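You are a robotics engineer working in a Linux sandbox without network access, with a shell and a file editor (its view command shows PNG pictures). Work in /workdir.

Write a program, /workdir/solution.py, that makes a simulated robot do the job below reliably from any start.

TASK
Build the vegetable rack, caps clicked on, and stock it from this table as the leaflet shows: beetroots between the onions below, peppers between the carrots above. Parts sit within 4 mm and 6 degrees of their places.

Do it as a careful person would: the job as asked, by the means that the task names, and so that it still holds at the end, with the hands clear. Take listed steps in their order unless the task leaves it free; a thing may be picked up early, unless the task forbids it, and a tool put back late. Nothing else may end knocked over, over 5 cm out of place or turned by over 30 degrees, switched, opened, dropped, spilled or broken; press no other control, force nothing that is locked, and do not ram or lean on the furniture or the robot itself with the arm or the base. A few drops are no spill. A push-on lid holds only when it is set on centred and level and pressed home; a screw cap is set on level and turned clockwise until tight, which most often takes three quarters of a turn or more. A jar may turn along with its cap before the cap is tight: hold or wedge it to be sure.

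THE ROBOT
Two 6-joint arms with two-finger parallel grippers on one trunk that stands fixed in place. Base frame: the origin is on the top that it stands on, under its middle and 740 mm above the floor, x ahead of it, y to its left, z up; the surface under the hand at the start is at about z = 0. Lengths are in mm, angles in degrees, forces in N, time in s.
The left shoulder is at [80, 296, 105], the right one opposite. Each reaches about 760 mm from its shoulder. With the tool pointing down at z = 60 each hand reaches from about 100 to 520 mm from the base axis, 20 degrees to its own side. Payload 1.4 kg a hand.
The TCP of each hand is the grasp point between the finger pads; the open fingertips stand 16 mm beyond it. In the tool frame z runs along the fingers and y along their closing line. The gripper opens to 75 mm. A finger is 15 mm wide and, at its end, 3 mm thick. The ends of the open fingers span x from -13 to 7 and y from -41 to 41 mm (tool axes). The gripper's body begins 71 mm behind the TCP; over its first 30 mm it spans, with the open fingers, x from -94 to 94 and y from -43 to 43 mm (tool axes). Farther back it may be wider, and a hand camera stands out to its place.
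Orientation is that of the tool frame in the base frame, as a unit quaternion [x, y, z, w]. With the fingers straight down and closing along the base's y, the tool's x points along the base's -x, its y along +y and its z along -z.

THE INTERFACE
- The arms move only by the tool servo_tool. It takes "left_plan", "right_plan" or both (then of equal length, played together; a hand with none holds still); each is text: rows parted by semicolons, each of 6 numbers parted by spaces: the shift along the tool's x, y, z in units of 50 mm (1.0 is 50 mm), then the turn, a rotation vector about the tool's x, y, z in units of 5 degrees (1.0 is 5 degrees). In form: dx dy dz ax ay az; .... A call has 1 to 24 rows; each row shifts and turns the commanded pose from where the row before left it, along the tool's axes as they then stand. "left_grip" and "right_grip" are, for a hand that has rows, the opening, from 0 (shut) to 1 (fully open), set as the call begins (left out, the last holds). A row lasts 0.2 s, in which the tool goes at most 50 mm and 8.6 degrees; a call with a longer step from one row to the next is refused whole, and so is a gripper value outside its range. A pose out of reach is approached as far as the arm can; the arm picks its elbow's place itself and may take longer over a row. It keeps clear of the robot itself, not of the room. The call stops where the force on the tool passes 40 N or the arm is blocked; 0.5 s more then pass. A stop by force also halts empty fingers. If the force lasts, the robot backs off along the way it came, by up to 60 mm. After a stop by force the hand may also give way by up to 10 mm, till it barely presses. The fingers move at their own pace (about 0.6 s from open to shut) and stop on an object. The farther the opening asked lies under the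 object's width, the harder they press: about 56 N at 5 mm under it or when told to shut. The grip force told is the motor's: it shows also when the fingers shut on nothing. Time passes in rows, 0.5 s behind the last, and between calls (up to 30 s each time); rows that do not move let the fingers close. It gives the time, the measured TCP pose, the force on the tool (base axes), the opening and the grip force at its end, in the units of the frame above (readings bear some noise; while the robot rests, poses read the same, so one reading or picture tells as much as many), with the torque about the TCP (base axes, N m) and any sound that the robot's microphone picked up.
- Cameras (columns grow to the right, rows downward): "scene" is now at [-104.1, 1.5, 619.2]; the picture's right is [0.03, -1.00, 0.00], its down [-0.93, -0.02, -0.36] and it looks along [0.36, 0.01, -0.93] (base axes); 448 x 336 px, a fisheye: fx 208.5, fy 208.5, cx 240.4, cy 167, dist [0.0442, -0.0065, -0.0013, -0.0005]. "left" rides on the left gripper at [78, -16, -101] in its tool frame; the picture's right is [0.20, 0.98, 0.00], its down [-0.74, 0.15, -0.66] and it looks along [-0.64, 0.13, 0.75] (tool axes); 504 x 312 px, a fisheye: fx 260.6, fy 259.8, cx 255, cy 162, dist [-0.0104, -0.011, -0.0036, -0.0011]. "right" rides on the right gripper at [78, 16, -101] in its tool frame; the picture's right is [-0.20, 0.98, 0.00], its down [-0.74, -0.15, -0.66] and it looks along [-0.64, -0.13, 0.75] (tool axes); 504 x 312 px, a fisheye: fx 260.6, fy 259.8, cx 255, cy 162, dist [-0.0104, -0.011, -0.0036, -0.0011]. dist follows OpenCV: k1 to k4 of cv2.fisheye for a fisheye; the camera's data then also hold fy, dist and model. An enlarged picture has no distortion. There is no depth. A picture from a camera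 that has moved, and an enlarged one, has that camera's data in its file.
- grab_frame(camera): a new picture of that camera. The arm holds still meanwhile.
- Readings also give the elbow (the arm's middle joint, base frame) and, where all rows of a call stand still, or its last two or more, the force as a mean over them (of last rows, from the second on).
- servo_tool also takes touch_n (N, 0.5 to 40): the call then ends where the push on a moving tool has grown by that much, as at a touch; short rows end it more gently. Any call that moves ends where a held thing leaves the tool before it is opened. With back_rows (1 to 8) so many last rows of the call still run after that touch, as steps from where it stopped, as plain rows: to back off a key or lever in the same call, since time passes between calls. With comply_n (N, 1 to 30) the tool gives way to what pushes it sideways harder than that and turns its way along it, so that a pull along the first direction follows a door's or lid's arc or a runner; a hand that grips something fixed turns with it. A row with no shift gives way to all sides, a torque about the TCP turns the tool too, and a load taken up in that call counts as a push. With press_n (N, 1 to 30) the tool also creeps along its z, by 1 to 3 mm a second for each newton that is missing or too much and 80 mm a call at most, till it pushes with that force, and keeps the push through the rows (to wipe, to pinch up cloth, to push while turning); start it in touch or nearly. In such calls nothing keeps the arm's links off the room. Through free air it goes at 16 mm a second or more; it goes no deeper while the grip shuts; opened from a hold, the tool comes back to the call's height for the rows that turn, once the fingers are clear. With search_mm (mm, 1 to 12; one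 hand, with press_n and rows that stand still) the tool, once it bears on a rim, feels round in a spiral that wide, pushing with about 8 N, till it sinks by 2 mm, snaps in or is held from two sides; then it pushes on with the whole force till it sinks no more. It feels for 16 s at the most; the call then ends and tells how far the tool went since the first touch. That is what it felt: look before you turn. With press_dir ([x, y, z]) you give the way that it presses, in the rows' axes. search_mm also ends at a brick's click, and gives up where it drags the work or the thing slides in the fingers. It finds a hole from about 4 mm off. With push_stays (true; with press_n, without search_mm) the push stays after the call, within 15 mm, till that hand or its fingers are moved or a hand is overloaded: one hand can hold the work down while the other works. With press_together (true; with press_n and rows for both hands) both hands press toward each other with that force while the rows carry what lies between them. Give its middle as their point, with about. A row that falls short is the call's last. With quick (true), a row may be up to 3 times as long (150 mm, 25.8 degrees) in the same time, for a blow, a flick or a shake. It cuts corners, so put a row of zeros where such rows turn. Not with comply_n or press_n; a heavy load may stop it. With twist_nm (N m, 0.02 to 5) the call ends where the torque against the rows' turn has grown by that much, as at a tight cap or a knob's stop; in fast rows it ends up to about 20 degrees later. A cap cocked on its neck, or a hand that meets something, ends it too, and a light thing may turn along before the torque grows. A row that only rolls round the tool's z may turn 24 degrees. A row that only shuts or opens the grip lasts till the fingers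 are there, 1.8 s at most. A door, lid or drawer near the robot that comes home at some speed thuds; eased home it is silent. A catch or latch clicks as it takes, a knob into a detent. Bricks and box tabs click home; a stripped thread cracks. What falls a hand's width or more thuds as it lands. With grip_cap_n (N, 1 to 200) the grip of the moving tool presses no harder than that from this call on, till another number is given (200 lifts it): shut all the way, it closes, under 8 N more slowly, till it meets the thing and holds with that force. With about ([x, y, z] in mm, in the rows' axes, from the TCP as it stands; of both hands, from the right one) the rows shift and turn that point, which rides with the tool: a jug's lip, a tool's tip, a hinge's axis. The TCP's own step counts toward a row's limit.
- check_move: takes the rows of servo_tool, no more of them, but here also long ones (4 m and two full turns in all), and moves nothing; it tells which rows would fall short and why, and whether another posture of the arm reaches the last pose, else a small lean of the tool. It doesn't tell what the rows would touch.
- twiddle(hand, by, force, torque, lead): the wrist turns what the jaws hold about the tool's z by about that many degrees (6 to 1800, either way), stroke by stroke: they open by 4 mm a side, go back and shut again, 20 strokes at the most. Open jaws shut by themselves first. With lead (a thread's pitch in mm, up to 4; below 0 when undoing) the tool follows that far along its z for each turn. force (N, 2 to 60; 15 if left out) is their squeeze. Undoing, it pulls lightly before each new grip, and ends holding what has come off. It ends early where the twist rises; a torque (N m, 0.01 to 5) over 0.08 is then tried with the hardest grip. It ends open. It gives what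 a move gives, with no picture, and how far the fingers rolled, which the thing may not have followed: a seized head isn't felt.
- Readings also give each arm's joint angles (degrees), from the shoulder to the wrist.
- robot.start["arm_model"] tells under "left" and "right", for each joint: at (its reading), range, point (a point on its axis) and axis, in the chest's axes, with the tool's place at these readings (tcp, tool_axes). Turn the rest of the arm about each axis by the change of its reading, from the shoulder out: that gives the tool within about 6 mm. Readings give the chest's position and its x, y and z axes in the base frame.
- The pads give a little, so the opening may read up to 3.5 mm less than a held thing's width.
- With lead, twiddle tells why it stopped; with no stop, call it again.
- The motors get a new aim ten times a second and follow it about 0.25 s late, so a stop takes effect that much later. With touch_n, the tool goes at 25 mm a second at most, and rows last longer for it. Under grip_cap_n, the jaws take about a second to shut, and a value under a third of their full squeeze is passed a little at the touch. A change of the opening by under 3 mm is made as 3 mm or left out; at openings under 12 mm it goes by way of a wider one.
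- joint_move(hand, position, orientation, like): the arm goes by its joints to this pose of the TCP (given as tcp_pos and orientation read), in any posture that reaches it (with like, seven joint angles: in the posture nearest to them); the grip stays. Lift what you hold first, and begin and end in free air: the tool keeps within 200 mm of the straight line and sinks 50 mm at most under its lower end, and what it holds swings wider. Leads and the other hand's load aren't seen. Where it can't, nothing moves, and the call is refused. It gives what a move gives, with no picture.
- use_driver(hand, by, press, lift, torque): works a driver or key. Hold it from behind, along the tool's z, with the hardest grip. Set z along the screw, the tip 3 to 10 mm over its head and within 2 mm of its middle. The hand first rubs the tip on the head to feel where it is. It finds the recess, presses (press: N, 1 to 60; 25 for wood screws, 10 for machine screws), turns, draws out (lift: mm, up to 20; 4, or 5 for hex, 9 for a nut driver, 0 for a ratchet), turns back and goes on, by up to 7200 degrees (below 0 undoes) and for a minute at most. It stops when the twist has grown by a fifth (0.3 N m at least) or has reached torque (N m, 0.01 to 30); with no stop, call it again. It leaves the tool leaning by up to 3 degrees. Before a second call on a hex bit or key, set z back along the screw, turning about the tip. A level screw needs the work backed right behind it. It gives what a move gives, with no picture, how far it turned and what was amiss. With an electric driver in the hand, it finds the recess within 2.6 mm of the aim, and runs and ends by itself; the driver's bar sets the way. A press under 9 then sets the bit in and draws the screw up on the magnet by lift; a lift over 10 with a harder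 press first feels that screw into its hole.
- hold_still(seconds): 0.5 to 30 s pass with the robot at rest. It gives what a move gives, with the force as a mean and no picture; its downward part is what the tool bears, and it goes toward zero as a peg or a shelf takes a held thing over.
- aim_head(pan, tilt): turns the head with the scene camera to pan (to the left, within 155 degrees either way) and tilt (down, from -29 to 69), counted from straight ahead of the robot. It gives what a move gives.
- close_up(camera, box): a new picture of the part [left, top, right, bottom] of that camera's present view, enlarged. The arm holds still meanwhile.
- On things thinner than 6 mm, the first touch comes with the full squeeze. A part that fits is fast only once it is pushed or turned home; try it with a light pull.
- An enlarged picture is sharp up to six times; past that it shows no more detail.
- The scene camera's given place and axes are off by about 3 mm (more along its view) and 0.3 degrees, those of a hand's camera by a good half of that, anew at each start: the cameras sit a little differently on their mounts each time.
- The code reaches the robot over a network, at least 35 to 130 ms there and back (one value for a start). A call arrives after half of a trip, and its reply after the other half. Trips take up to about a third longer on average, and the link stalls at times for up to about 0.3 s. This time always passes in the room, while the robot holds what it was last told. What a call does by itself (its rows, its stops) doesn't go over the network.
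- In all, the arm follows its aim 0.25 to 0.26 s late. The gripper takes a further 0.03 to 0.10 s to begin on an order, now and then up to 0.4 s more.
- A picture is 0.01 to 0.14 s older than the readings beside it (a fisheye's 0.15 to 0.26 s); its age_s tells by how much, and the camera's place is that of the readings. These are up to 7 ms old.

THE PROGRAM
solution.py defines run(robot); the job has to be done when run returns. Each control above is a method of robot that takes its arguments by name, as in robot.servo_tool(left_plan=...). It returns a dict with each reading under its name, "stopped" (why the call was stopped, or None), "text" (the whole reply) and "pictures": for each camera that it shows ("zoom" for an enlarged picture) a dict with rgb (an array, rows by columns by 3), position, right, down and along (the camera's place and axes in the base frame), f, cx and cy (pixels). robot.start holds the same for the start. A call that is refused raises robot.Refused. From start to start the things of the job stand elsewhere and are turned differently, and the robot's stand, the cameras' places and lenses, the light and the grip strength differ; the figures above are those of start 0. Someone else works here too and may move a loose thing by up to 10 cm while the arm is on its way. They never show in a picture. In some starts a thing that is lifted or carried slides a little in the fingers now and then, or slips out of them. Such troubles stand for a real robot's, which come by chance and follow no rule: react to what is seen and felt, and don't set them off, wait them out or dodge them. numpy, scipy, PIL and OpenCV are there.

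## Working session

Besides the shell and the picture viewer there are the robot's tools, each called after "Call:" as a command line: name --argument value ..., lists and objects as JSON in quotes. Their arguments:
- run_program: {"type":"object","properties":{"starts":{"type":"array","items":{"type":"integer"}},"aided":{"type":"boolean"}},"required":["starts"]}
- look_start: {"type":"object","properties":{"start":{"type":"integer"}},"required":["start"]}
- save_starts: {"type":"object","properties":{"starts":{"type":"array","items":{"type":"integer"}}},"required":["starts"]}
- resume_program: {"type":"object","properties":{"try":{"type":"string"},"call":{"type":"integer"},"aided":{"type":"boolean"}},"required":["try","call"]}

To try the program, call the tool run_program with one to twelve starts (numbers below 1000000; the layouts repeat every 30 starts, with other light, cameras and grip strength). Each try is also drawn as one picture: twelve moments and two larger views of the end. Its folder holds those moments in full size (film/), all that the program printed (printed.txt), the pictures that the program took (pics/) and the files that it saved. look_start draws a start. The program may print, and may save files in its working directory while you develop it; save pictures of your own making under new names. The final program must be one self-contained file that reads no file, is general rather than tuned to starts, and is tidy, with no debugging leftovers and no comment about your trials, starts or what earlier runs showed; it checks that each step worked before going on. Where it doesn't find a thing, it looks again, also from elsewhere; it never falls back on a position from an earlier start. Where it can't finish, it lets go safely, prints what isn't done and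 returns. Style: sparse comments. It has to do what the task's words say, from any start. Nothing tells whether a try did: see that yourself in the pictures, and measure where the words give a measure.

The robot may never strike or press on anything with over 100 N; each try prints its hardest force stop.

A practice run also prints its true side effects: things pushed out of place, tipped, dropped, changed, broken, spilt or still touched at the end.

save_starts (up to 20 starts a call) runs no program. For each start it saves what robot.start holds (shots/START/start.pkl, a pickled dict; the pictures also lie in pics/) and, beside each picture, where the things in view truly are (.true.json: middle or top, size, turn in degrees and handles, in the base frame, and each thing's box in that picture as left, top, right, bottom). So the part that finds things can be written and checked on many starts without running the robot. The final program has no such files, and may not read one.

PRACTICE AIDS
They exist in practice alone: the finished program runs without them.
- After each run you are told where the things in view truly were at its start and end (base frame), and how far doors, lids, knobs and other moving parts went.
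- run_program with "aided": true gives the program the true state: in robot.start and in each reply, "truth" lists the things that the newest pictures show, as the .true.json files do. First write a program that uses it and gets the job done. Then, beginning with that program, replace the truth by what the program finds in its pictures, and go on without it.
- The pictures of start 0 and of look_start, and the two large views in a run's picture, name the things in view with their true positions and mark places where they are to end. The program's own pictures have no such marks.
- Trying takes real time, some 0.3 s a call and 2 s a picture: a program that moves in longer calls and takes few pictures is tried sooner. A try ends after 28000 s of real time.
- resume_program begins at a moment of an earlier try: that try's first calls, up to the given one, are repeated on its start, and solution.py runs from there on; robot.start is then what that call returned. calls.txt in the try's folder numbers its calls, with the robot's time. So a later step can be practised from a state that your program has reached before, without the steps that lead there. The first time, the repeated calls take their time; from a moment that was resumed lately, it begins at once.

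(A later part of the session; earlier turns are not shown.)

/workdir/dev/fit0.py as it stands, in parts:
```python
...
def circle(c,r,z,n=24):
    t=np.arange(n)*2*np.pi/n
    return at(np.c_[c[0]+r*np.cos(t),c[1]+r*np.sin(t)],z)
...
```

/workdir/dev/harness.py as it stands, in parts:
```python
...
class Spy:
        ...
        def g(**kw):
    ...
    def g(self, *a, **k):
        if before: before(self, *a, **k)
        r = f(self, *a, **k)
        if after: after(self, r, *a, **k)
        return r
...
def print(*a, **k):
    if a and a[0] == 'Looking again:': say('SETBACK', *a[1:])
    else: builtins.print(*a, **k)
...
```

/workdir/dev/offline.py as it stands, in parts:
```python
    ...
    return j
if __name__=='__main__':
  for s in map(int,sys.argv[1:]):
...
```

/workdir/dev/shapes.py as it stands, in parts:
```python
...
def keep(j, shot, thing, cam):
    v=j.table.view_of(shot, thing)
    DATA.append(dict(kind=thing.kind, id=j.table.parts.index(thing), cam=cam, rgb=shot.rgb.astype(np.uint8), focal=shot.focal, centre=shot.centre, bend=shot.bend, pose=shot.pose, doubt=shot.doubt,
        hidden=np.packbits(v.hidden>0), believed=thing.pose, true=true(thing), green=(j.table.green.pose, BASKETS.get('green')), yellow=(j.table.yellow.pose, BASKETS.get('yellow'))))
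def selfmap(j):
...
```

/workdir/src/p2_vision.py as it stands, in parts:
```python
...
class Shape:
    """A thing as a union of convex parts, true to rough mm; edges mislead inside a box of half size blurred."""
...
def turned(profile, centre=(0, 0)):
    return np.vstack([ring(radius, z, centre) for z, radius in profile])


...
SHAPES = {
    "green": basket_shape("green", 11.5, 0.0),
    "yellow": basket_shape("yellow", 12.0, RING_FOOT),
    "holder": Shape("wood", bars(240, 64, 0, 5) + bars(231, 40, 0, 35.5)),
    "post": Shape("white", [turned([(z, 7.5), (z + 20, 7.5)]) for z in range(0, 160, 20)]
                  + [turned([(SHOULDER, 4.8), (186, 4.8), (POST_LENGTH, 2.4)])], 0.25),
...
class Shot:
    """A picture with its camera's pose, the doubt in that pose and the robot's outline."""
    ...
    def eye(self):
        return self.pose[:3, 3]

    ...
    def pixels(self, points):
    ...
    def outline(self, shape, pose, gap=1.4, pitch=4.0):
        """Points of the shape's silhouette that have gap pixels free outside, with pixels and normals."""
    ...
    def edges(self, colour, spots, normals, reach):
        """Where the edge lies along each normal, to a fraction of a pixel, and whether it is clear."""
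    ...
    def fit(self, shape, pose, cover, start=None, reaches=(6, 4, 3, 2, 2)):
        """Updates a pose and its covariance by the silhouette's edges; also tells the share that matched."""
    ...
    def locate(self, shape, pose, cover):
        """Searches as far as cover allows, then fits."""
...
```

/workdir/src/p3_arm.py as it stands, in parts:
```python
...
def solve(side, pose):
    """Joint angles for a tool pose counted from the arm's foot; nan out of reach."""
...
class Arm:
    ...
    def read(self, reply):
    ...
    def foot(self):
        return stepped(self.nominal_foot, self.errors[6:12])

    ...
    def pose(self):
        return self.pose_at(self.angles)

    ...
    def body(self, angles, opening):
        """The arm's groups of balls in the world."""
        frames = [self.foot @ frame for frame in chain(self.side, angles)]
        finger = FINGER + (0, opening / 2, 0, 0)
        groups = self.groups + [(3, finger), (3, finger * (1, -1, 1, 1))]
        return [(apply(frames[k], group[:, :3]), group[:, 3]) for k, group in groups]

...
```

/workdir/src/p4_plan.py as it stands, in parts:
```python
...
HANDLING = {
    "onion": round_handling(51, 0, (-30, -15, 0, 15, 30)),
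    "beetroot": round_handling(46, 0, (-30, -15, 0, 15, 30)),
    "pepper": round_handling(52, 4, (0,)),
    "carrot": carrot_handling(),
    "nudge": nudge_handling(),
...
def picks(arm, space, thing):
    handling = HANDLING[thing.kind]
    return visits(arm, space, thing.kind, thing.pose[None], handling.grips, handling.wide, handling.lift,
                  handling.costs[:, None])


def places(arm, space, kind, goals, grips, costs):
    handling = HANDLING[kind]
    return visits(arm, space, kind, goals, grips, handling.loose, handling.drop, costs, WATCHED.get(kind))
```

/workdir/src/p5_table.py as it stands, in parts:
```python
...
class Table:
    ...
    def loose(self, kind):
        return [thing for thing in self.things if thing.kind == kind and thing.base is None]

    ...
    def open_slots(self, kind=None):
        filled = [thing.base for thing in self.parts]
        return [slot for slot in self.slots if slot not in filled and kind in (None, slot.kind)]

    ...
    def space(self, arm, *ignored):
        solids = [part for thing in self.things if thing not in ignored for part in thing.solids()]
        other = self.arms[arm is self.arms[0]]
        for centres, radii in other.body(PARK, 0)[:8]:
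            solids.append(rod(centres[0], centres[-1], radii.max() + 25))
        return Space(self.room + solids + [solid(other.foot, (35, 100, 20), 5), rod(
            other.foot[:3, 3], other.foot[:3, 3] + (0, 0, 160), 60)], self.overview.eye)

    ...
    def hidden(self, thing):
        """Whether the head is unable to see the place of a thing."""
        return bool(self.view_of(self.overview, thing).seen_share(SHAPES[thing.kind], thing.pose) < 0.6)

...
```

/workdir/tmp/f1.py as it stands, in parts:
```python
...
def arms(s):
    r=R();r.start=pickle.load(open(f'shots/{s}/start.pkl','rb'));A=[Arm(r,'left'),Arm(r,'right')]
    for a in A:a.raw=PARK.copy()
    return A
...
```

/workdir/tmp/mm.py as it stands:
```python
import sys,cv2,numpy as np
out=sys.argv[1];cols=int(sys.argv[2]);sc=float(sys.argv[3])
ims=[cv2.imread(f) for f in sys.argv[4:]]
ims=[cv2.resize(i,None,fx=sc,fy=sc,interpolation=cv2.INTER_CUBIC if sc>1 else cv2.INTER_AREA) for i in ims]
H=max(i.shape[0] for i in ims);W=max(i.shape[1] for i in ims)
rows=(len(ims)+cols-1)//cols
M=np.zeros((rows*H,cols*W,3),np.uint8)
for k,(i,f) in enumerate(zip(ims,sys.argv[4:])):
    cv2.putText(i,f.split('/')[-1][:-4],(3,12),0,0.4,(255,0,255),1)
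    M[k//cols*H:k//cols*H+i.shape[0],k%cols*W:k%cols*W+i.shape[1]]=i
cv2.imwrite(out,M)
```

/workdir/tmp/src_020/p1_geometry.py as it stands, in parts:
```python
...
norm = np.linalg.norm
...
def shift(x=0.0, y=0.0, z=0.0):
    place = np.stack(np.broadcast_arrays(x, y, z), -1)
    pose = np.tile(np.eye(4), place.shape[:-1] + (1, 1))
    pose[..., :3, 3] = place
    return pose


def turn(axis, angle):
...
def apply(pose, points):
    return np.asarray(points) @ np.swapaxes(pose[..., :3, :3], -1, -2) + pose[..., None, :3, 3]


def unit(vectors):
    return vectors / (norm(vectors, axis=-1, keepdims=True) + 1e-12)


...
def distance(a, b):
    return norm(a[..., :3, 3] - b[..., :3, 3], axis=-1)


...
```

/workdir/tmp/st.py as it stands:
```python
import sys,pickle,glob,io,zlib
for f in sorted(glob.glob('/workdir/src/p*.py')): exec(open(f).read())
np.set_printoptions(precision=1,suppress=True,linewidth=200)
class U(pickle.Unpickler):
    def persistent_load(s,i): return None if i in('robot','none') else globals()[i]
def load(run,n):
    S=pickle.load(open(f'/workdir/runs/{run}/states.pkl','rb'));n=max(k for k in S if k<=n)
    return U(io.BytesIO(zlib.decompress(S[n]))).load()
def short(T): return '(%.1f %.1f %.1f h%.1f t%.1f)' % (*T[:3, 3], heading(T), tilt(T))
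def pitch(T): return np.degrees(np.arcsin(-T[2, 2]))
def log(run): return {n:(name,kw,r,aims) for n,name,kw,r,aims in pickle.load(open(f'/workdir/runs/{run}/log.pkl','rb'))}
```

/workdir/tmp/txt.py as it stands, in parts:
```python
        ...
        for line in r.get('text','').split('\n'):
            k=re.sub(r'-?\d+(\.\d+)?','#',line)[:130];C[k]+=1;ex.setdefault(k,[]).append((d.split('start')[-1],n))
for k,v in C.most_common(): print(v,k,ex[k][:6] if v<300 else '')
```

Call:
run_program --starts '[0,2,4,5]' --aided true

```text
start 0: the program ran to its end; ended at 384 s after 702 calls; force stops 0; side effects: none; picture: runs/022_start0/film.png
truly, at the start (base frame, mm): green basket middle [290.0, -85.0, 31.0], turned -92.0 degrees; yellow basket middle [326.0, 189.0, 31.0], turned 2.0 degrees; rack post middle [225.0, 350.0, 101.0], turned -91.0 degrees; rack post middle [285.0, 348.0, 101.0], turned -91.0 degrees; rack post middle [345.0, 347.0, 101.0], turned -91.0 degrees; rack post middle [405.0, 345.0, 101.0], turned -91.0 degrees; red onion middle [243.0, -306.0, 29.0], turned -94.0 degrees; red onion middle [340.0, -387.0, 29.0], turned 66.0 degrees; red onion middle [328.0, -470.0, 29.0], turned 106.0 degrees; red onion middle [429.0, -401.0, 29.0], turned -174.0 degrees; beetroot middle [237.0, -384.0, 27.0], turned -55.0 degrees; beetroot middle [444.0, -317.0, 27.0], turned 145.0 degrees; green pepper middle [228.0, -470.0, 42.0], turned -15.0 degrees; green pepper middle [344.0, -310.0, 42.0], turned 25.0 degrees; carrot middle [419.0, -58.0, 14.0], turned -90.0 degrees; carrot middle [479.0, -50.0, 14.0], turned 87.0 degrees
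truly, at the end (base frame, mm): green basket middle [290.0, -85.0, 31.0], turned -92.0 degrees; yellow basket middle [326.0, 189.0, 31.0], turned 2.0 degrees; rack post middle [225.0, 350.0, 101.0], turned -91.0 degrees; rack post middle [285.0, 348.0, 101.0], turned -91.0 degrees; rack post middle [345.0, 347.0, 101.0], turned -91.0 degrees; rack post middle [405.0, 345.0, 101.0], turned -91.0 degrees; red onion middle [243.0, -306.0, 29.0], turned -94.0 degrees; red onion middle [340.0, -387.0, 29.0], turned 66.0 degrees; red onion middle [328.0, -470.0, 29.0], turned 106.0 degrees; red onion middle [429.0, -401.0, 29.0], turned -174.0 degrees; beetroot middle [237.0, -384.0, 27.0], turned -55.0 degrees; beetroot middle [444.0, -317.0, 27.0], turned 145.0 degrees; green pepper middle [228.0, -470.0, 42.0], turned -15.0 degrees; green pepper middle [344.0, -310.0, 42.0], turned 25.0 degrees; carrot middle [419.0, -58.0, 14.0], turned -90.0 degrees; carrot middle [479.0, -50.0, 14.0], turned 87.0 degrees
[702 384s] END real 595s

start 2: the program ran to its end; ended at 276 s after 162 calls; force stops 0; side effects: none; picture: runs/022_start2/film.png
truly, at the start (base frame, mm): green basket middle [251.0, -343.0, 31.0], turned -87.0 degrees; yellow basket middle [319.0, -85.0, 31.0], turned 177.0 degrees; rack post middle [244.0, 76.0, 101.0], turned -94.0 degrees; rack post middle [304.0, 72.0, 101.0], turned -94.0 degrees; rack post middle [364.0, 68.0, 101.0], turned -94.0 degrees; rack post middle [424.0, 64.0, 101.0], turned -94.0 degrees; red onion middle [142.0, -610.0, 29.0], turned -81.0 degrees; red onion middle [255.0, -666.0, 29.0], turned 79.0 degrees; red onion middle [262.0, -750.0, 29.0], turned 119.0 degrees; red onion middle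 [345.0, -660.0, 29.0], turned -161.0 degrees; beetroot middle [153.0, -687.0, 27.0], turned -42.0 degrees; beetroot middle [340.0, -575.0, 27.0], turned 158.0 degrees; green pepper middle [164.0, -772.0, 42.0], turned -2.0 degrees; green pepper middle [241.0, -590.0, 42.0], turned 38.0 degrees; carrot middle [410.0, -352.0, 14.0], turned -98.0 degrees; carrot middle [487.0, -347.0, 14.0], turned 83.0 degrees
truly, at the end (base frame, mm): green basket middle [251.0, -343.0, 31.0], turned -87.0 degrees; yellow basket middle [319.0, -85.0, 31.0], turned 177.0 degrees; rack post middle [244.0, 76.0, 101.0], turned -94.0 degrees; rack post middle [304.0, 72.0, 101.0], turned -94.0 degrees; rack post middle [364.0, 68.0, 101.0], turned -94.0 degrees; rack post middle [424.0, 64.0, 101.0], turned -94.0 degrees; red onion middle [142.0, -610.0, 29.0], turned -81.0 degrees; red onion middle [255.0, -666.0, 29.0], turned 79.0 degrees; red onion middle [262.0, -750.0, 29.0], turned 119.0 degrees; red onion middle [345.0, -660.0, 29.0], turned -161.0 degrees; beetroot middle [153.0, -687.0, 27.0], turned -42.0 degrees; beetroot middle [340.0, -575.0, 27.0], turned 158.0 degrees; green pepper middle [164.0, -772.0, 42.0], turned -2.0 degrees; green pepper middle [241.0, -590.0, 42.0], turned 38.0 degrees; carrot middle [410.0, -352.0, 14.0], turned -98.0 degrees; carrot middle [487.0, -347.0, 14.0], turned 83.0 degrees
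[162 276s] END real 366s

start 4: the program ran to its end; ended at 272 s after 158 calls; force stops 0; side effects: none; picture: runs/022_start4/film.png
truly, at the start (base frame, mm): green basket middle [272.0, -332.0, 31.0], turned -98.0 degrees; yellow basket middle [264.0, -78.0, 31.0], turned 0.0 degrees; rack post middle [168.0, 53.0, 101.0], turned -91.0 degrees; rack post middle [228.0, 52.0, 101.0], turned -91.0 degrees; rack post middle [288.0, 51.0, 101.0], turned -91.0 degrees; rack post middle [348.0, 51.0, 101.0], turned -91.0 degrees; red onion middle [149.0, -576.0, 29.0], turned -86.0 degrees; red onion middle [256.0, -642.0, 29.0], turned 74.0 degrees; red onion middle [255.0, -727.0, 29.0], turned 114.0 degrees; red onion middle [346.0, -645.0, 29.0], turned -166.0 degrees; beetroot middle [153.0, -653.0, 27.0], turned -47.0 degrees; beetroot middle [349.0, -559.0, 27.0], turned 153.0 degrees; green pepper middle [156.0, -740.0, 42.0], turned -7.0 degrees; green pepper middle [249.0, -566.0, 42.0], turned 33.0 degrees; carrot middle [413.0, -367.0, 14.0], turned -95.0 degrees; carrot middle [480.0, -352.0, 14.0], turned 89.0 degrees
truly, at the end (base frame, mm): green basket middle [272.0, -332.0, 31.0], turned -98.0 degrees; yellow basket middle [264.0, -78.0, 31.0], turned 0.0 degrees; rack post middle [168.0, 53.0, 101.0], turned -91.0 degrees; rack post middle [228.0, 52.0, 101.0], turned -91.0 degrees; rack post middle [288.0, 51.0, 101.0], turned -91.0 degrees; rack post middle [348.0, 51.0, 101.0], turned -91.0 degrees; red onion middle [149.0, -576.0, 29.0], turned -86.0 degrees; red onion middle [256.0, -642.0, 29.0], turned 74.0 degrees; red onion middle [255.0, -727.0, 29.0], turned 114.0 degrees; red onion middle [346.0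, -645.0, 29.0], turned -166.0 degrees; beetroot middle [153.0, -653.0, 27.0], turned -47.0 degrees; beetroot middle [349.0, -559.0, 27.0], turned 153.0 degrees; green pepper middle [156.0, -740.0, 42.0], turned -7.0 degrees; green pepper middle [249.0, -566.0, 42.0], turned 33.0 degrees; carrot middle [413.0, -367.0, 14.0], turned -95.0 degrees; carrot middle [480.0, -352.0, 14.0], turned 89.0 degrees
[158 272s] END real 366s

start 5: the program ran to its end; ended at 361 s after 194 calls; force stops 0; side effects: none; picture: runs/022_start5/film.png
truly, at the start (base frame, mm): green basket middle [237.0, 38.0, 31.0], turned -83.0 degrees; yellow basket middle [414.0, 312.0, 31.0], turned -10.0 degrees; rack post middle [224.0, 478.0, 101.0], turned -90.0 degrees; rack post middle [284.0, 478.0, 101.0], turned -90.0 degrees; rack post middle [344.0, 478.0, 101.0], turned -90.0 degrees; rack post middle [404.0, 477.0, 101.0], turned -90.0 degrees; red onion middle [220.0, -228.0, 29.0], turned -84.0 degrees; red onion middle [330.0, -291.0, 29.0], turned 76.0 degrees; red onion middle [332.0, -375.0, 29.0], turned 116.0 degrees; red onion middle [420.0, -290.0, 29.0], turned -164.0 degrees; beetroot middle [228.0, -306.0, 27.0], turned -45.0 degrees; beetroot middle [420.0, -205.0, 27.0], turned 155.0 degrees; green pepper middle [234.0, -392.0, 42.0], turned -5.0 degrees; green pepper middle [320.0, -215.0, 42.0], turned 35.0 degrees; carrot middle [389.0, 37.0, 14.0], turned -101.0 degrees; carrot middle [465.0, 39.0, 14.0], turned 84.0 degrees
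truly, at the end (base frame, mm): green basket middle [237.0, 38.0, 31.0], turned -83.0 degrees; yellow basket middle [414.0, 312.0, 31.0], turned -10.0 degrees; rack post middle [224.0, 478.0, 101.0], turned -90.0 degrees; rack post middle [284.0, 478.0, 101.0], turned -90.0 degrees; rack post middle [344.0, 478.0, 101.0], turned -90.0 degrees; rack post middle [404.0, 477.0, 101.0], turned -90.0 degrees; red onion middle [220.0, -228.0, 29.0], turned -84.0 degrees; red onion middle [330.0, -291.0, 29.0], turned 76.0 degrees; red onion middle [332.0, -375.0, 29.0], turned 116.0 degrees; red onion middle [420.0, -290.0, 29.0], turned -164.0 degrees; beetroot middle [228.0, -306.0, 27.0], turned -45.0 degrees; beetroot middle [420.0, -205.0, 27.0], turned 155.0 degrees; green pepper middle [234.0, -392.0, 42.0], turned -5.0 degrees; green pepper middle [320.0, -215.0, 42.0], turned 35.0 degrees; carrot middle [389.0, 37.0, 14.0], turned -101.0 degrees; carrot middle [465.0, 39.0, 14.0], turned 84.0 degrees
[194 361s] END real 461s
```

```bash
cd /workdir; cat > tmp/a.py <<'E'
exec(open('tmp/st.py').read())
import re,collections
D=pickle.load(open('runs/022_start0/selfmap.pkl','rb'));j=load('022_start0',20)
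C=collections.Counter(re.sub(r'-?\d+(\.\d+)?','#',t)[:150] for _,_,t in D)
for k,v in C.most_common(12):print(v,k)
rows=[]
for side,q,t in D:
    a=j.arms[side<0];a.errors=np.zeros(21);G=a.body(q[None],42)
    near=np.vstack([G[k][0][0] for k in range(3)]);nr=np.concatenate([G[k][1] for k in range(3)])
    own=(norm(G[7][0][0][:,None]-near,axis=-1)-G[7][1][:,None]-nr).min()
    c=np.vstack([g[0][0] for g in G[3:]]);r=np.concatenate([g[1] for g in G[3:]]);f=norm(c-a.foot[:3,3]-(0,0,70),axis=-1)-r-75
    rows.append((own,f.min(),'body' in t,'short' in t,*(c[f.argmin()]-a.foot[:3,3]),r[f.argmin()]))
R=np.array(rows)
for lo in range(-25,45,5):
    m=(R[:,1]>=lo)&(R[:,1]<lo+5)&(R[:,0]>15);k=(R[:,0]>=lo)&(R[:,0]<lo+5)&(R[:,1]>20)
    print(lo,'foot',m.sum(),int(R[m,2].sum()),int(R[m,3].sum()),' own',k.sum(),int(R[k,2].sum()),int(R[k,3].sum()))
print(R[(R[:,2]>0)&(R[:,0]>5)&(R[:,1]>5)][:25])
E
python3 tmp/a.py
```

```text
169 every row is in reach
69 right hand would fall short: row # (row #: joint # at its end (# is at the shoulder); short by # mm and # degrees; no clear posture reaches the last p
59 left hand would fall short: row # (row #: joint # at its end (# is at the shoulder); short by # mm and # degrees; no clear posture reaches the last po
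52 left hand would fall short: row # (row #: joint # at its end (# is at the shoulder); short by # mm and # degrees; another posture of the arm reaches t
45 right hand would fall short: row # (row #: joint # at its end (# is at the shoulder); short by # mm and # degrees; another posture of the arm reaches 
36 left hand would fall short: row # (row #: the arm would meet the robot's body; short by # mm and # degrees; no clear posture reaches the last pose fro
29 right hand would fall short: row # (row #: the arm would meet the robot's body; short by # mm and # degrees; no clear posture reaches the last pose fr
15 left hand would fall short: row # (row #: the arm can't take that pose from this posture; short by # mm and # degrees; no clear posture reaches the la
12 left hand would fall short: row # (row #: the arm can't take that pose from this posture; short by # mm and # degrees; another posture of the arm reac
12 right hand would fall short: row # (row #: the arm can't take that pose from this posture; short by # mm and # degrees; no clear posture reaches the l
8 right hand would fall short: row # (row #: the arm can't take that pose from this posture; short by # mm and # degrees; another posture of the arm rea
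5 right hand would fall short: row # (row #: the arm would meet the robot's body; short by # mm and # degrees; another posture of the arm reaches the la
-25 foot 21 6 21  own 2 0 2
-20 foot 22 8 21  own 2 1 1
-15 foot 29 10 27  own 4 1 2
-10 foot 35 6 31  own 3 0 2
-5 foot 33 6 31  own 2 0 1
0 foot 33 6 25  own 7 0 3
5 foot 28 4 16  own 9 2 4
10 foot 32 7 26  own 11 1 7
15 foot 25 2 13  own 10 0 4
20 foot 32 1 14  own 6 1 2
25 foot 41 0 23  own 9 0 4
30 foot 33 0 12  own 11 0 1
35 foot 38 0 19  own 14 0 2
40 foot 1 0 0  own 0 0 0
[[ 122.3    9.     1.     1.   -16.6  -99.9   32.4   24. ]
 [ 114.7   10.3    1.     1.    79.6  -42.5  111.3   14. ]
 [   8.    24.2    1.     1.     7.6  -98.1  144.1   24. ]
 [  23.3   61.8    1.     1.    10.5 -127.7  167.2   24. ]
 [ 122.3    7.4    1.     1.    69.1    2.8  137.1   14. ]
 [  36.9   10.4    1.     1.    51.7  -66.6  110.2    8. ]
 [  79.6   11.1    1.     1.    59.1   41.5  139.3   14. ]
 [ 108.9   10.8    1.     1.    -0.   109.5   62.2   24. ]
 [ 141.9   20.9    1.     1.    47.4   98.8   78.    14. ]
 [ 106.5   11.1    1.     1.    34.1  104.7   67.1   24. ]
 [ 123.9   14.6    1.     1.   -34.4  104.8   42.9   24. ]
 [  76.9   16.8    1.     1.    76.3  -51.8  121.9   14. ]
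 [  57.3   18.     1.     1.    47.9   61.1  138.5   10.5]
 [   7.5   37.3    1.     1.    -0.   121.1   90.2   10.5]
 [ 130.3   12.     1.     1.   -37.7   99.2   37.3   24. ]
 [  31.9    5.7    1.     1.    49.3   80.7   64.9   14. ]
 [  95.5    6.4    1.     1.    91.2  -27.    76.3   14. ]
 [  13.6   21.3    1.     1.    60.2   87.2   83.2   10.5]]
```

```bash
cd /workdir; cat > dev/bundle.py <<'E'
exec(open('/workdir/tmp/st.py').read())
def shot_of(d):
    p=dict(rgb=d['rgb'],f=d['focal'][0],fy=d['focal'][1],cx=d['centre'][0]+.5,cy=d['centre'][1]+.5)
    if d['bend'] is not None: p.update(model='fisheye',dist=d['bend'])
    s=Shot(p,d['pose'],d['doubt']);s.hidden=np.unpackbits(d['hidden'])[:s.hidden.size].reshape(s.hidden.shape).copy();return s
def views(kind):
    V=[]
    for f in sorted(glob.glob('/workdir/runs/022_*/shapes.pkl')):
        for d in pickle.load(open(f,'rb')):
            if d['kind']==kind and d['true']:
                # believed world from true world, by the two baskets
                B=np.array([d[k][0][:2,3] for k in('green','yellow')]);Tt=np.array([d[k][1]['centre'][:2] for k in('green','yellow')])
                d['key']=(f,d['id']);d['shot']=shot_of(d);d['xy']=np.array(d['true'][0][:2])+(B-Tt).mean(0);d['yaw']=d['true'][2];d['z']=d['true'][0][2];V.append(d)
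    return V
def basis(th,K): return np.stack([np.ones_like(th)]+[f(k*th) for k in range(1,K+1) for f in(np.cos,np.sin)],-1)
def build(Z,C,colour,rough):
    th=np.arange(24)*2*np.pi/24;r=C@basis(th,C.shape[1]//2).T
    R=np.stack([r*np.cos(th),r*np.sin(th),np.broadcast_to(Z[:,None],r.shape)],-1)
    return Shape(colour,[np.vstack(p) for p in zip(R,R[1:])],rough)
def adjust(kind,Z,R0,K,rest,iters=14,show=None):
    V=views(kind);keys=sorted({d['key'] for d in V});Z=np.array(Z,float);C=np.zeros((len(Z),2*K+1));C[:,0]=R0;colour=SHAPES[kind].colour
    nC=C.size;nS=nC+2;P=np.zeros((len(keys),4));W=np.zeros((len(V),3));N=nS+P.size+W.size
    for it in range(iters):
        S=build(Z,C,colour,0.3);H=np.zeros((N,N));g=np.zeros(N);res=[];scale=[3,2.5,2,1.5,1.2,1][min(it,5)] if it<8 else 0.6
        for v,d in enumerate(V):
            o=keys.index(d['key']);s=d['shot'];pose=shift(*d['xy']+P[o,:2],d['z']+P[o,2])@turn('z',d['yaw']+P[o,3])@rest;d['fit']=pose
            zoom=s.focal[0]/distance(s.pose,pose);pts,spots,nor=s.outline(S,pose,gap=3,pitch=3)
            if len(pts)<15: continue
            off=W[v,:2]*zoom;found,clear=s.edges(colour,spots+off,nor,int(max(3,2*scale*zoom)))
            m=((spots+off-found)*nor).sum(1)/zoom+W[v,2]
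            def rate(dp): return ((s.pixels(apply(pose,pts)+0.01*dp)-spots)*nor).sum(1)/0.01/zoom
            th=np.arctan2(pts[:,1],pts[:,0]);rad=rate(np.c_[np.cos(th),np.sin(th),0*th]@pose[:3,:3].T)
            wz=np.stack([np.interp(pts[:,2],Z,e) for e in np.eye(len(Z))],1)
            J=np.zeros((len(pts),N));J[:,:nC]=(rad[:,None,None]*wz[:,:,None]*basis(th,K)[:,None]).reshape(len(pts),-1)
            ax=rate(pose[:3,2]);J[:,nC]=ax*wz[:,0];J[:,nC+1]=ax*wz[:,-1]
            w=apply(pose,pts)-pose[:3,3];i=nS+4*o
            for k in range(3):J[:,i+k]=rate(np.eye(3)[k])
            J[:,i+3]=rate(np.radians(np.cross([0,0,1],w)));i=nS+P.size+3*v;J[:,i:i+2]=nor;J[:,i+2]=1
            wt=clear/(1+(m/scale)**2)**2;wt*=min(1,40/(wt.sum()+1e-9))/0.4**2
            H+=(J.T*wt)@J;g+=J.T@(wt*m);res+=list(m[clear]);d['off']=off
        def prior(rows,vals,sig):
            nonlocal H,g
            H+=rows.T@rows/sig**2;g+=rows.T@vals/sig**2
        E=np.eye(N);x=np.r_[C.ravel(),0,0,P.ravel(),W.ravel()]
        for o in range(len(keys)):
            for k,sg in enumerate((1,1,0.2,0.4)):prior(E[[nS+4*o+k]],x[[nS+4*o+k]],sg)
        for v,d in enumerate(V):
            for k,sg in enumerate((0.3,0.3,0.15) if d['cam']=='head' else (1.2,1.2,0.2)):prior(E[[nS+P.size+3*v+k]],x[[nS+P.size+3*v+k]],sg)
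        for k in range(2*K+1):
            D=np.array([E[(i+1)*(2*K+1)+k]-E[i*(2*K+1)+k] for i in range(len(Z)-1)])
            if k: prior(D,D@x,1.5 if k<3 else 0.6)
        H+=np.diag(np.r_[np.full(nC,0.2),4,4,np.zeros(N-nS)])
        dx=-np.linalg.solve(H,g);C+=dx[:nC].reshape(C.shape);Z[0]+=dx[nC];Z[-1]+=dx[nC+1];P+=dx[nS:nS+P.size].reshape(P.shape);W+=dx[nS+P.size:].reshape(W.shape)
        C[:,0]=np.maximum(C[:,0],1.5)
    res=np.abs(res);print(kind,'K',K,'views',len(V),'median res %.2f 90%% %.2f'%(np.median(res),np.percentile(res,90)));print(np.c_[Z,C]);print('P',P.T);print('W rms',W.std(0),W[:,2].mean())
    if show:
        tiles=[]
        for d in V[::max(1,len(V)//12)][:12]:
            im=d['rgb'][:,:,::-1].copy()
            for u in d['shot'].outline(S,d['fit'])[1]+d.get('off',0):cv2.circle(im,tuple(np.round(u*16).astype(int)),12,(255,255,0),-1,cv2.LINE_AA,4)
            tiles.append(cv2.resize(im,(300,300),interpolation=cv2.INTER_AREA))
        cv2.imwrite(show,np.vstack([np.hstack(tiles[k:k+6]) for k in(0,6)]))
    return Z,C
if __name__=='__main__':
    out={}
    out['pepper']=adjust('pepper',[-38,-34,-26,-14,0,10,17,23],[12,16,20,24,25.5,25.5,23,14],4,np.eye(4),show='/workdir/tmp/pep.png')
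    d=views('carrot')[0];print(d['yaw'],d['believed'][:3,2])
    flip=0 if d['believed'][:2,2]@[np.cos(np.radians(d['yaw'])),np.sin(np.radians(d['yaw']))]>0 else 180;print('flip',flip)
    out['carrot']=adjust('carrot',[-74,-68,-50,-25,0,25,45,60,68,71],[3,6,8.5,11,13,14.5,15.5,15,13,8],2,turn('z',flip)@turn('y',86),show='/workdir/tmp/car.png')
    pickle.dump(out,open('/workdir/tmp/shapes_fit.pkl','wb'))
E
OMP_NUM_THREADS=1 python3 dev/bundle.py; python3 tmp/mm.py tmp/m.png 1 1 tmp/pep.png tmp/car.png
```

```text
pepper K 4 views 49 median res 0.19 90% 0.59
[[-35.9   9.8  -2.4   0.2  -2.2  -0.1  -0.5   1.1  -4.1  -0.1]
 [-34.   14.5  -2.4   0.5  -2.2   0.   -0.6   0.7  -3.2   0. ]
 [-26.   20.1  -2.3   0.8  -1.3   0.   -0.5   0.7  -1.4  -0.1]
 [-14.   24.7  -1.5   0.3  -0.3  -0.3   0.    0.3  -0.6  -0. ]
 [  0.   26.5  -1.4  -0.4  -0.2  -0.3  -0.1   0.   -0.5   0. ]
 [ 10.   24.6  -1.1  -0.8  -0.6  -0.3  -0.1   0.   -0.9   0.1]
 [ 17.   20.2  -1.1  -0.6  -0.7   0.1  -0.4   0.   -0.9   0.1]
 [ 19.4  14.9  -1.1   0.4  -0.7   0.8  -0.6  -0.   -0.9   0. ]]
P [[-0.9 -0.6 -0.1  1.4  1.6 -0.9 -1.4]
 [ 1.2  0.6  0.7  1.   0.1  1.6  1. ]
 [-0.1 -0.2  0.   0.   0.1 -0.  -0.1]
 [-0.   0.1 -0.1  0.  -0.1  0.  -0.1]]
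W rms [1.2 0.9 0.2] -0.0040190040109812095
87.0 [-0.1 -1.   0.1]
flip 180
carrot K 2 views 48 median res 0.15 90% 0.44
[[-74.4   2.8   0.5   0.1  -0.2  -0.1]
 [-68.    6.9   0.3   0.1  -0.1   0.1]
 [-50.   10.   -0.2  -1.   -0.4   0.1]
 [-25.   11.7  -1.1  -2.5  -0.4   0.2]
 [  0.   13.7  -0.5  -2.6  -0.2   0.1]
 [ 25.   14.5   0.2  -1.8  -0.2  -0.2]
 [ 45.   14.8   1.3  -0.7  -0.3  -0.1]
 [ 60.   14.1   2.7   0.2  -0.4   0.2]
 [ 68.   12.6   2.7   0.7  -0.1   0.2]
 [ 73.    8.3   2.3   0.1  -0.1   0. ]]
P [[ 0.1  0.1 -0.9 -0.6  0.4  0.1 -0.8 -0.8]
 [-0.6 -0.8 -0.4 -0.3 -0.9  0.3 -1.1  0.2]
 [ 0.  -0.  -0.2 -0.1 -0.1  0.1  0.1  0.1]
 [-0.2  0.1 -0.4  0.3  0.3  0.2  0.2 -0.4]]
W rms [1.2 0.9 0.2] -0.032508692063678964
```

View /workdir/tmp/m.png

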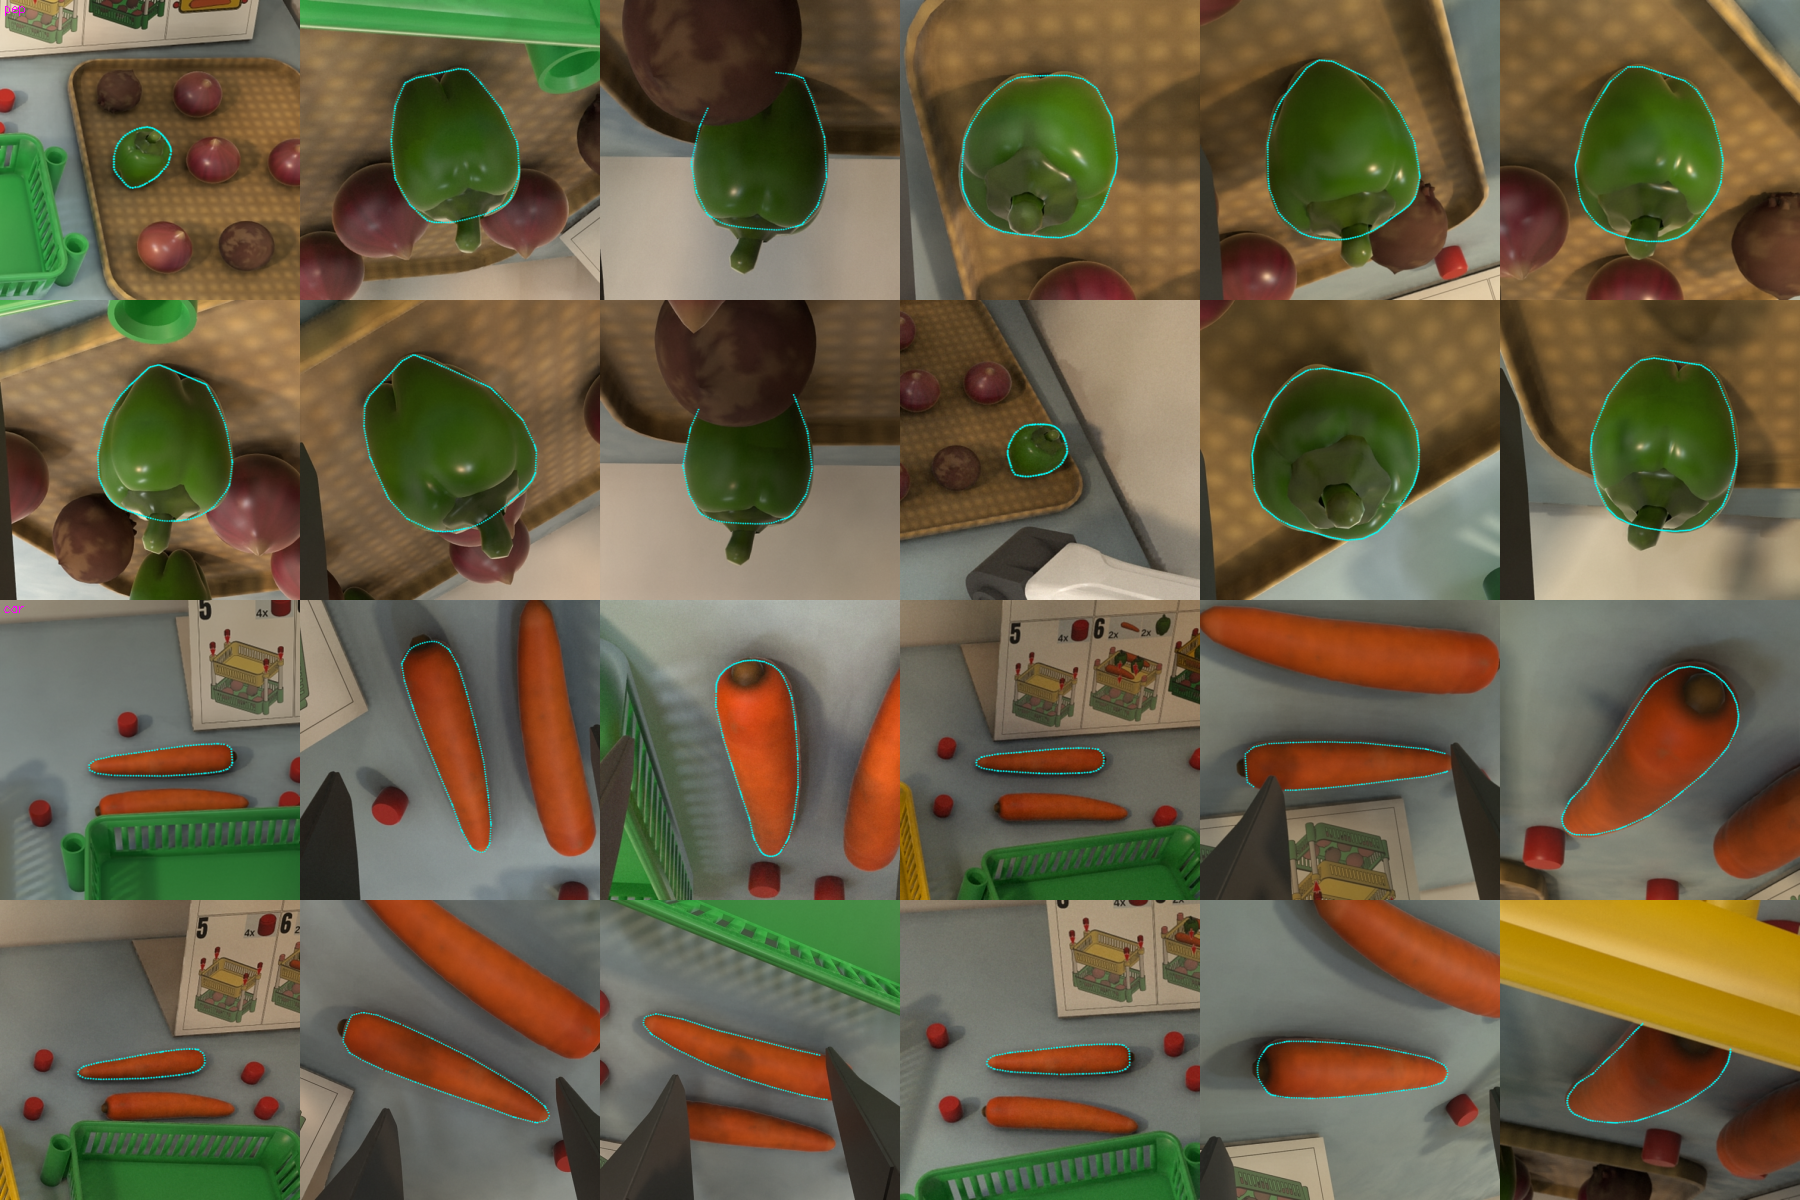

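```bash
cd /workdir; cat > tmp/a.py <<'E'
__name__='x';exec(open('dev/bundle.py').read())
F=pickle.load(open('tmp/shapes_fit.pkl','rb'));Z,C=F['pepper'];C=C.copy();C[:,1]+=1.4;C[:,2]+=0.3
full=build(Z,C,'pepper',0.4);C4=C*0;C4[:,[0,7]]=C[:,[0,7]];four=build(Z,C4,'pepper',0.6)
R=C[:,0]+0.45*np.abs(C[:,7]);rnd=Shape('pepper',[turned(zip(Z,R))],1.0);rnd2=Shape('pepper',[turned(zip(Z,C[:,0]))],1.0)
cov=np.diag([5,5,.4,.3,.3,.01])**2;covy=np.diag([5,5,.4,.3,.3,12])**2;E={k:[] for k in('old','round','round0','four')};cams=[]
for d in views('pepper'):
    s=d['shot'];s.doubt=np.eye(6)*1e-4;p0=shift(*d['xy'],d['z'])@turn('z',d['yaw']);ref,_,m=s.locate(full,p0,cov)
    if m<0.6: continue
    st=ref@shift(2,-2)@turn('z',37);cams.append(d['cam']=='head');u=unit((ref[:3,3]-s.eye)*(1,1,0));ax=np.array([u,np.cross([0,0,1],u)])
    for k,S in(('old',SHAPES['pepper']),('round',rnd),('round0',rnd2)): p,_,m=s.locate(S,st,cov);E[k].append([*ax@(p-ref)[:3,3],m])
    p=s.locate(four,st,cov)[0];p,_,m=max((s.fit(four,p@turn('z',y),covy,reaches=(3,2,2)) for y in(0,30,60)),key=lambda f:f[2]);E['four'].append([*ax@(p-ref)[:3,3],m])
cams=np.array(cams)
for k,e in E.items():
    e=np.array(e);print(k,'head mean',e[cams].mean(0),'sd',e[cams].std(0),'hand mean',e[~cams].mean(0),'sd',e[~cams].std(0),'max',np.abs(e).max(0))
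print(np.c_[Z,R].round(1).tolist())
print(adjust('onion',[-23,-20,-13,-4,5,12,17,20],[6,14,21,25,24,20,13,6],1,np.eye(4),show='tmp/on.png') and '')
print(adjust('beetroot',[-22,-19,-12,-4,4,11,17,20],[6,13,20,23,23,19,12,6],1,np.eye(4),show='tmp/be.png') and '')
E
OMP_NUM_THREADS=1 python3 tmp/a.py
```

```text
old head mean [-3.6  0.1  0.9] sd [0.3 0.3 0.1] hand mean [-1.9  0.2  0.7] sd [4.1 0.7 0.1] max [8.7 1.5 1. ]
round head mean [0.  0.1 0.9] sd [0.2 0.2 0.1] hand mean [-0.2  0.1  0.8] sd [0.9 0.5 0.1] max [2.2 1.  1. ]
round0 head mean [-0.1  0.1  0.9] sd [0.3 0.2 0.1] hand mean [-0.7  0.1  0.8] sd [1.1 0.4 0.1] max [3.1 1.  1. ]
four head mean [-0.2  0.1  0.9] sd [0.2 0.1 0. ] hand mean [-0.6  0.   0.7] sd [0.7 0.5 0.1] max [2.  1.6 1. ]
[[-35.9, 11.6], [-34.0, 16.0], [-26.0, 20.7], [-14.0, 25.0], [0.0, 26.7], [10.0, 25.0], [17.0, 20.6], [19.4, 15.3]]
onion K 1 views 24 median res 0.18 90% 0.53
[[-22.7   6.1  -0.6   0.7]
 [-20.   15.5  -0.6   0.7]
 [-13.   22.5  -0.3   1.2]
 [ -4.   25.5  -0.8   1.2]
 [  5.   24.3  -1.5   1.3]
 [ 12.   19.6  -2.2   1.6]
 [ 17.   13.1  -1.6   1.7]
 [ 20.5   5.5   4.4   0.4]]
P [[-2.6 -0.7 -0.6 -1.6 -0.1 -1.4 -2.  -1.4]
 [ 0.  -0.2  0.5  0.4  0.4 -0.3 -0.  -0.3]
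 [-0.1 -0.  -0.  -0.1  0.   0.1 -0.1  0. ]
 [ 0.   0.   0.1 -0.1  0.  -0.1 -0.   0.1]]
W rms [1.1 0.9 0.2] -0.001901932845465415

beetroot K 1 views 24 median res 0.25 90% 0.88
[[-21.9  11.   -3.    0.6]
 [-19.   16.1  -1.5   0.2]
 [-12.   22.2  -0.8  -0.4]
 [ -4.   23.9  -1.1  -0. ]
 [  4.   23.3  -1.1  -0.2]
 [ 11.   20.4  -0.4  -0.6]
 [ 17.   15.6  -0.4  -0.7]
 [ 21.3   8.6  -0.2  -1.2]]
P [[-1.  -2.1  0.  -1.7 -0.6  1.2 -2.8 -2. ]
 [-0.7 -0.  -0.8 -0.1 -0.5 -2.   0.  -0.6]
 [-0.  -0.1  0.1 -0.1  0.   0.2 -0.1 -0. ]
 [-0.  -0.1 -0.   0.1  0.1 -0.1 -0.1  0. ]]
W rms [0.6 1.  0.2] -0.03403799134633276
```

```bash
cd /workdir; grep -E "PLACED (onion|post|beet|yellow)" runs/021_start23/log.txt | cut -c1-160 | sed -n '1p;5p;7,11p'; grep -E "placed" runs/021_start23/log.txt | tail -19 | cut -c1-150 | sed -E 's/array//' | grep -E "post|onion|beet|yellow" | head -12
cat > tmp/a.py <<'E'
exec(open('tmp/st.py').read())
j=load('021_start9',459);T=j.table
for t in T.things: print(t.kind,short(t.pose),'*' if t.base else '',end='; ')
slot=T.open_slots('cap')[0];print('\nslot',short(slot.pose))
for c in T.loose('cap'):
  for a in j.arms:
    sp=T.space(a,c);P=picks(a,sp,c);E=places(a,sp,'cap',slot.pose[None],HANDLING['cap'].grips,0)
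    print(a.name,np.array([p.cost for p in P]),np.array([p.cost for p in E]),sep='\n')
E
python3 tmp/a.py; grep -E "^\[(6[0-9]) " runs/021_start9/log.txt | grep -E " cap |missing" | cut -c1-120 | tail -5
```

```text
[91 148s] PLACED onion (278.7 39.5 28.2 h-0.0 t0.0) local [2.  2.8 0. ] misfit 0.86 TRUE (array([-0.3,  0.4,  1. ]), -114.0, 16)
[194 322s] PLACED beetroot (208.2 28.9 26.2 h-0.0 t0.0) local [3.8 0.2 0. ] misfit 0.96 TRUE (array([ 1.9, -2. ,  1. ]), 42.0, 0)
[252 400s] PLACED beetroot (205.5 27.9 26.2 h0.0 t0.0) local [ 1.1 -0.3  0. ] misfit 0.28 TRUE (array([0.3, 1.2, 1. ]), 68.0, 0)
[316 481s] PLACED post (87.9 -69.5 12.0 h6.5 t0.4) local [-0.3  0.1 -0.1] misfit 0.09 TRUE (array([-0.4,  1.1,  0. ]), 147.0, 0)
[350 536s] PLACED post (76.0 29.8 11.9 h6.5 t0.6) local [-0.7  0.2 -0.2] misfit 0.18 TRUE (array([-0.3,  0.8,  0. ]), 177.0, 0)
[397 600s] PLACED post (340.5 -40.9 13.0 h6.5 t0.6) local [ 0.8 -0.   0.7] misfit 0.22 TRUE (array([-0.7, -0.7,  0. ]), -153.0, 0)
[430 650s] PLACED post (328.5 58.6 12.5 h6.5 t0.5) local [0.1 0.2 0.2] misfit 0.09 TRUE (array([ 0.4, -1.1,  0. ]), -153.0, 0)
[910 1316s]    yellow (209.0 -4.9 127.1 h6.4 t0.1) 1.00 placed [ 0.7  0.5 -1.5] misfit 0.28 TRUE (([ 0.1,  1. , -2.2]), 6.0, 0)
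[910 1316s]    onion (140.3 -46.6 28.4 h-0.0 t0.1) 0.94 placed [0.8 0.9 0. ] misfit 0.29 TRUE (([0.4, 0.6, 1. ]), -33.0, 16)
[910 1316s]    onion (132.9 18.2 28.4 h-0.0 t0.1) 0.93 placed [ 0.8 -1.9  0. ] misfit 0.50 TRUE (([0.6, 0.1, 1. ]), 95.0, 16)
[910 1316s]    onion (283.3 -30.0 28.4 h-0.0 t0.1) 0.90 placed [-1.3  1.3 -0. ] misfit 0.45 TRUE (([-1.6,  0. ,  1. ]), -55.0, 16)
[910 1316s]    onion (278.0 38.1 28.4 h-0.0 t0.1) 0.89 placed [1.2 1.5 0. ] misfit 0.48 TRUE (([ -1.6, -68. ,   1. ]), -55.0, 16)
[910 1316s]    beetroot (213.3 -37.8 26.4 h0.0 t0.1) 0.93 placed [1.3 1.4 0. ] misfit 0.48 TRUE (([0.1, 1.8, 1. ]), -115.0, 0)
[910 1316s]    beetroot (205.7 29.5 26.4 h0.0 t0.0) 0.89 placed [1.3 1.1 0. ] misfit 0.43 TRUE (([  0.1, -66.2,   1. ]), -115.0, 0)
[910 1316s]    post (76.2 30.0 17.7 h6.5 t0.1) 0.88 placed [-0.7  0.3  5.4] misfit 0.70 TRUE (([0.9, 1.7, 0. ]), 180.0, 0)
[910 1316s]    post (328.4 58.6 11.5 h6.5 t0.6) 0.88 placed [ 0.1  0.2 -0.9] misfit 0.12 TRUE (([ 0.4, -1.1,  0. ]), -149.0, 0)
[910 1316s]    post (88.0 -69.5 16.4 h6.5 t0.3) 0.85 placed [-0.3  0.   4. ] misfit 0.51 TRUE (([-0.3,  2.1,  0. ]), 152.0, 0)
[910 1316s]    post (340.4 -41.1 5.9 h6.5 t0.6) 0.83 placed [ 0.7 -0.3 -6.5] misfit 0.84 TRUE (([-0.7, -0.7,  0. ]), -147.0, 0)
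green (232.3 -19.0 0.3 h96.9 t0.0) ; holder (310.0 420.8 0.0 h3.8 t0.0) ; yellow (232.0 -19.3 127.6 h96.9 t0.2) *; post (296.6 -138.4 16.4 h96.9 t0.9) *; post (197.6 -150.7 13.6 h96.9 t0.1) *; post (266.0 112.7 17.8 h97.0 t1.1) *; post (168.5 101.4 6.1 h96.9 t0.8) *; cap (266.6 112.3 189.6 h96.9 t0.2) *; cap (298.0 -139.2 190.1 h96.9 t0.5) *; cap (167.7 100.2 190.0 h96.8 t0.1) *; onion (325.4 -341.1 25.0 h0.0 t0.0) ; onion (229.0 -256.8 25.0 h0.0 t0.0) ; onion (313.3 -427.4 25.0 h0.0 t0.0) ; onion (415.7 -355.1 25.0 h0.0 t0.0) ; carrot (220.1 271.0 13.5 h-92.2 t86.0) ; beetroot (431.7 -270.9 23.0 h0.0 t0.0) ; beetroot (221.0 -335.1 23.0 h0.0 t0.0) ; pepper (209.0 -417.4 38.0 h0.0 t0.0) ; pepper (329.4 -260.9 38.0 h0.0 t0.0) ; carrot (469.6 -3.4 13.5 h-81.5 t86.0) ; cap (311.3 -439.4 0.0 h0.0 t0.0) ; 
slot (197.7 -150.9 189.6 h96.9 t0.2)Traceback (most recent call last):
  File "/workdir/tmp/a.py", line 7, in <module>
    sp=T.space(a,c);P=picks(a,sp,c);E=places(a,sp,'cap',slot.pose[None],HANDLING['cap'].grips,0)
  File "<string>", line 87, in space
  File "<string>", line 155, in eye
AttributeError: 'Shot' object has no attribute 'pose'
```

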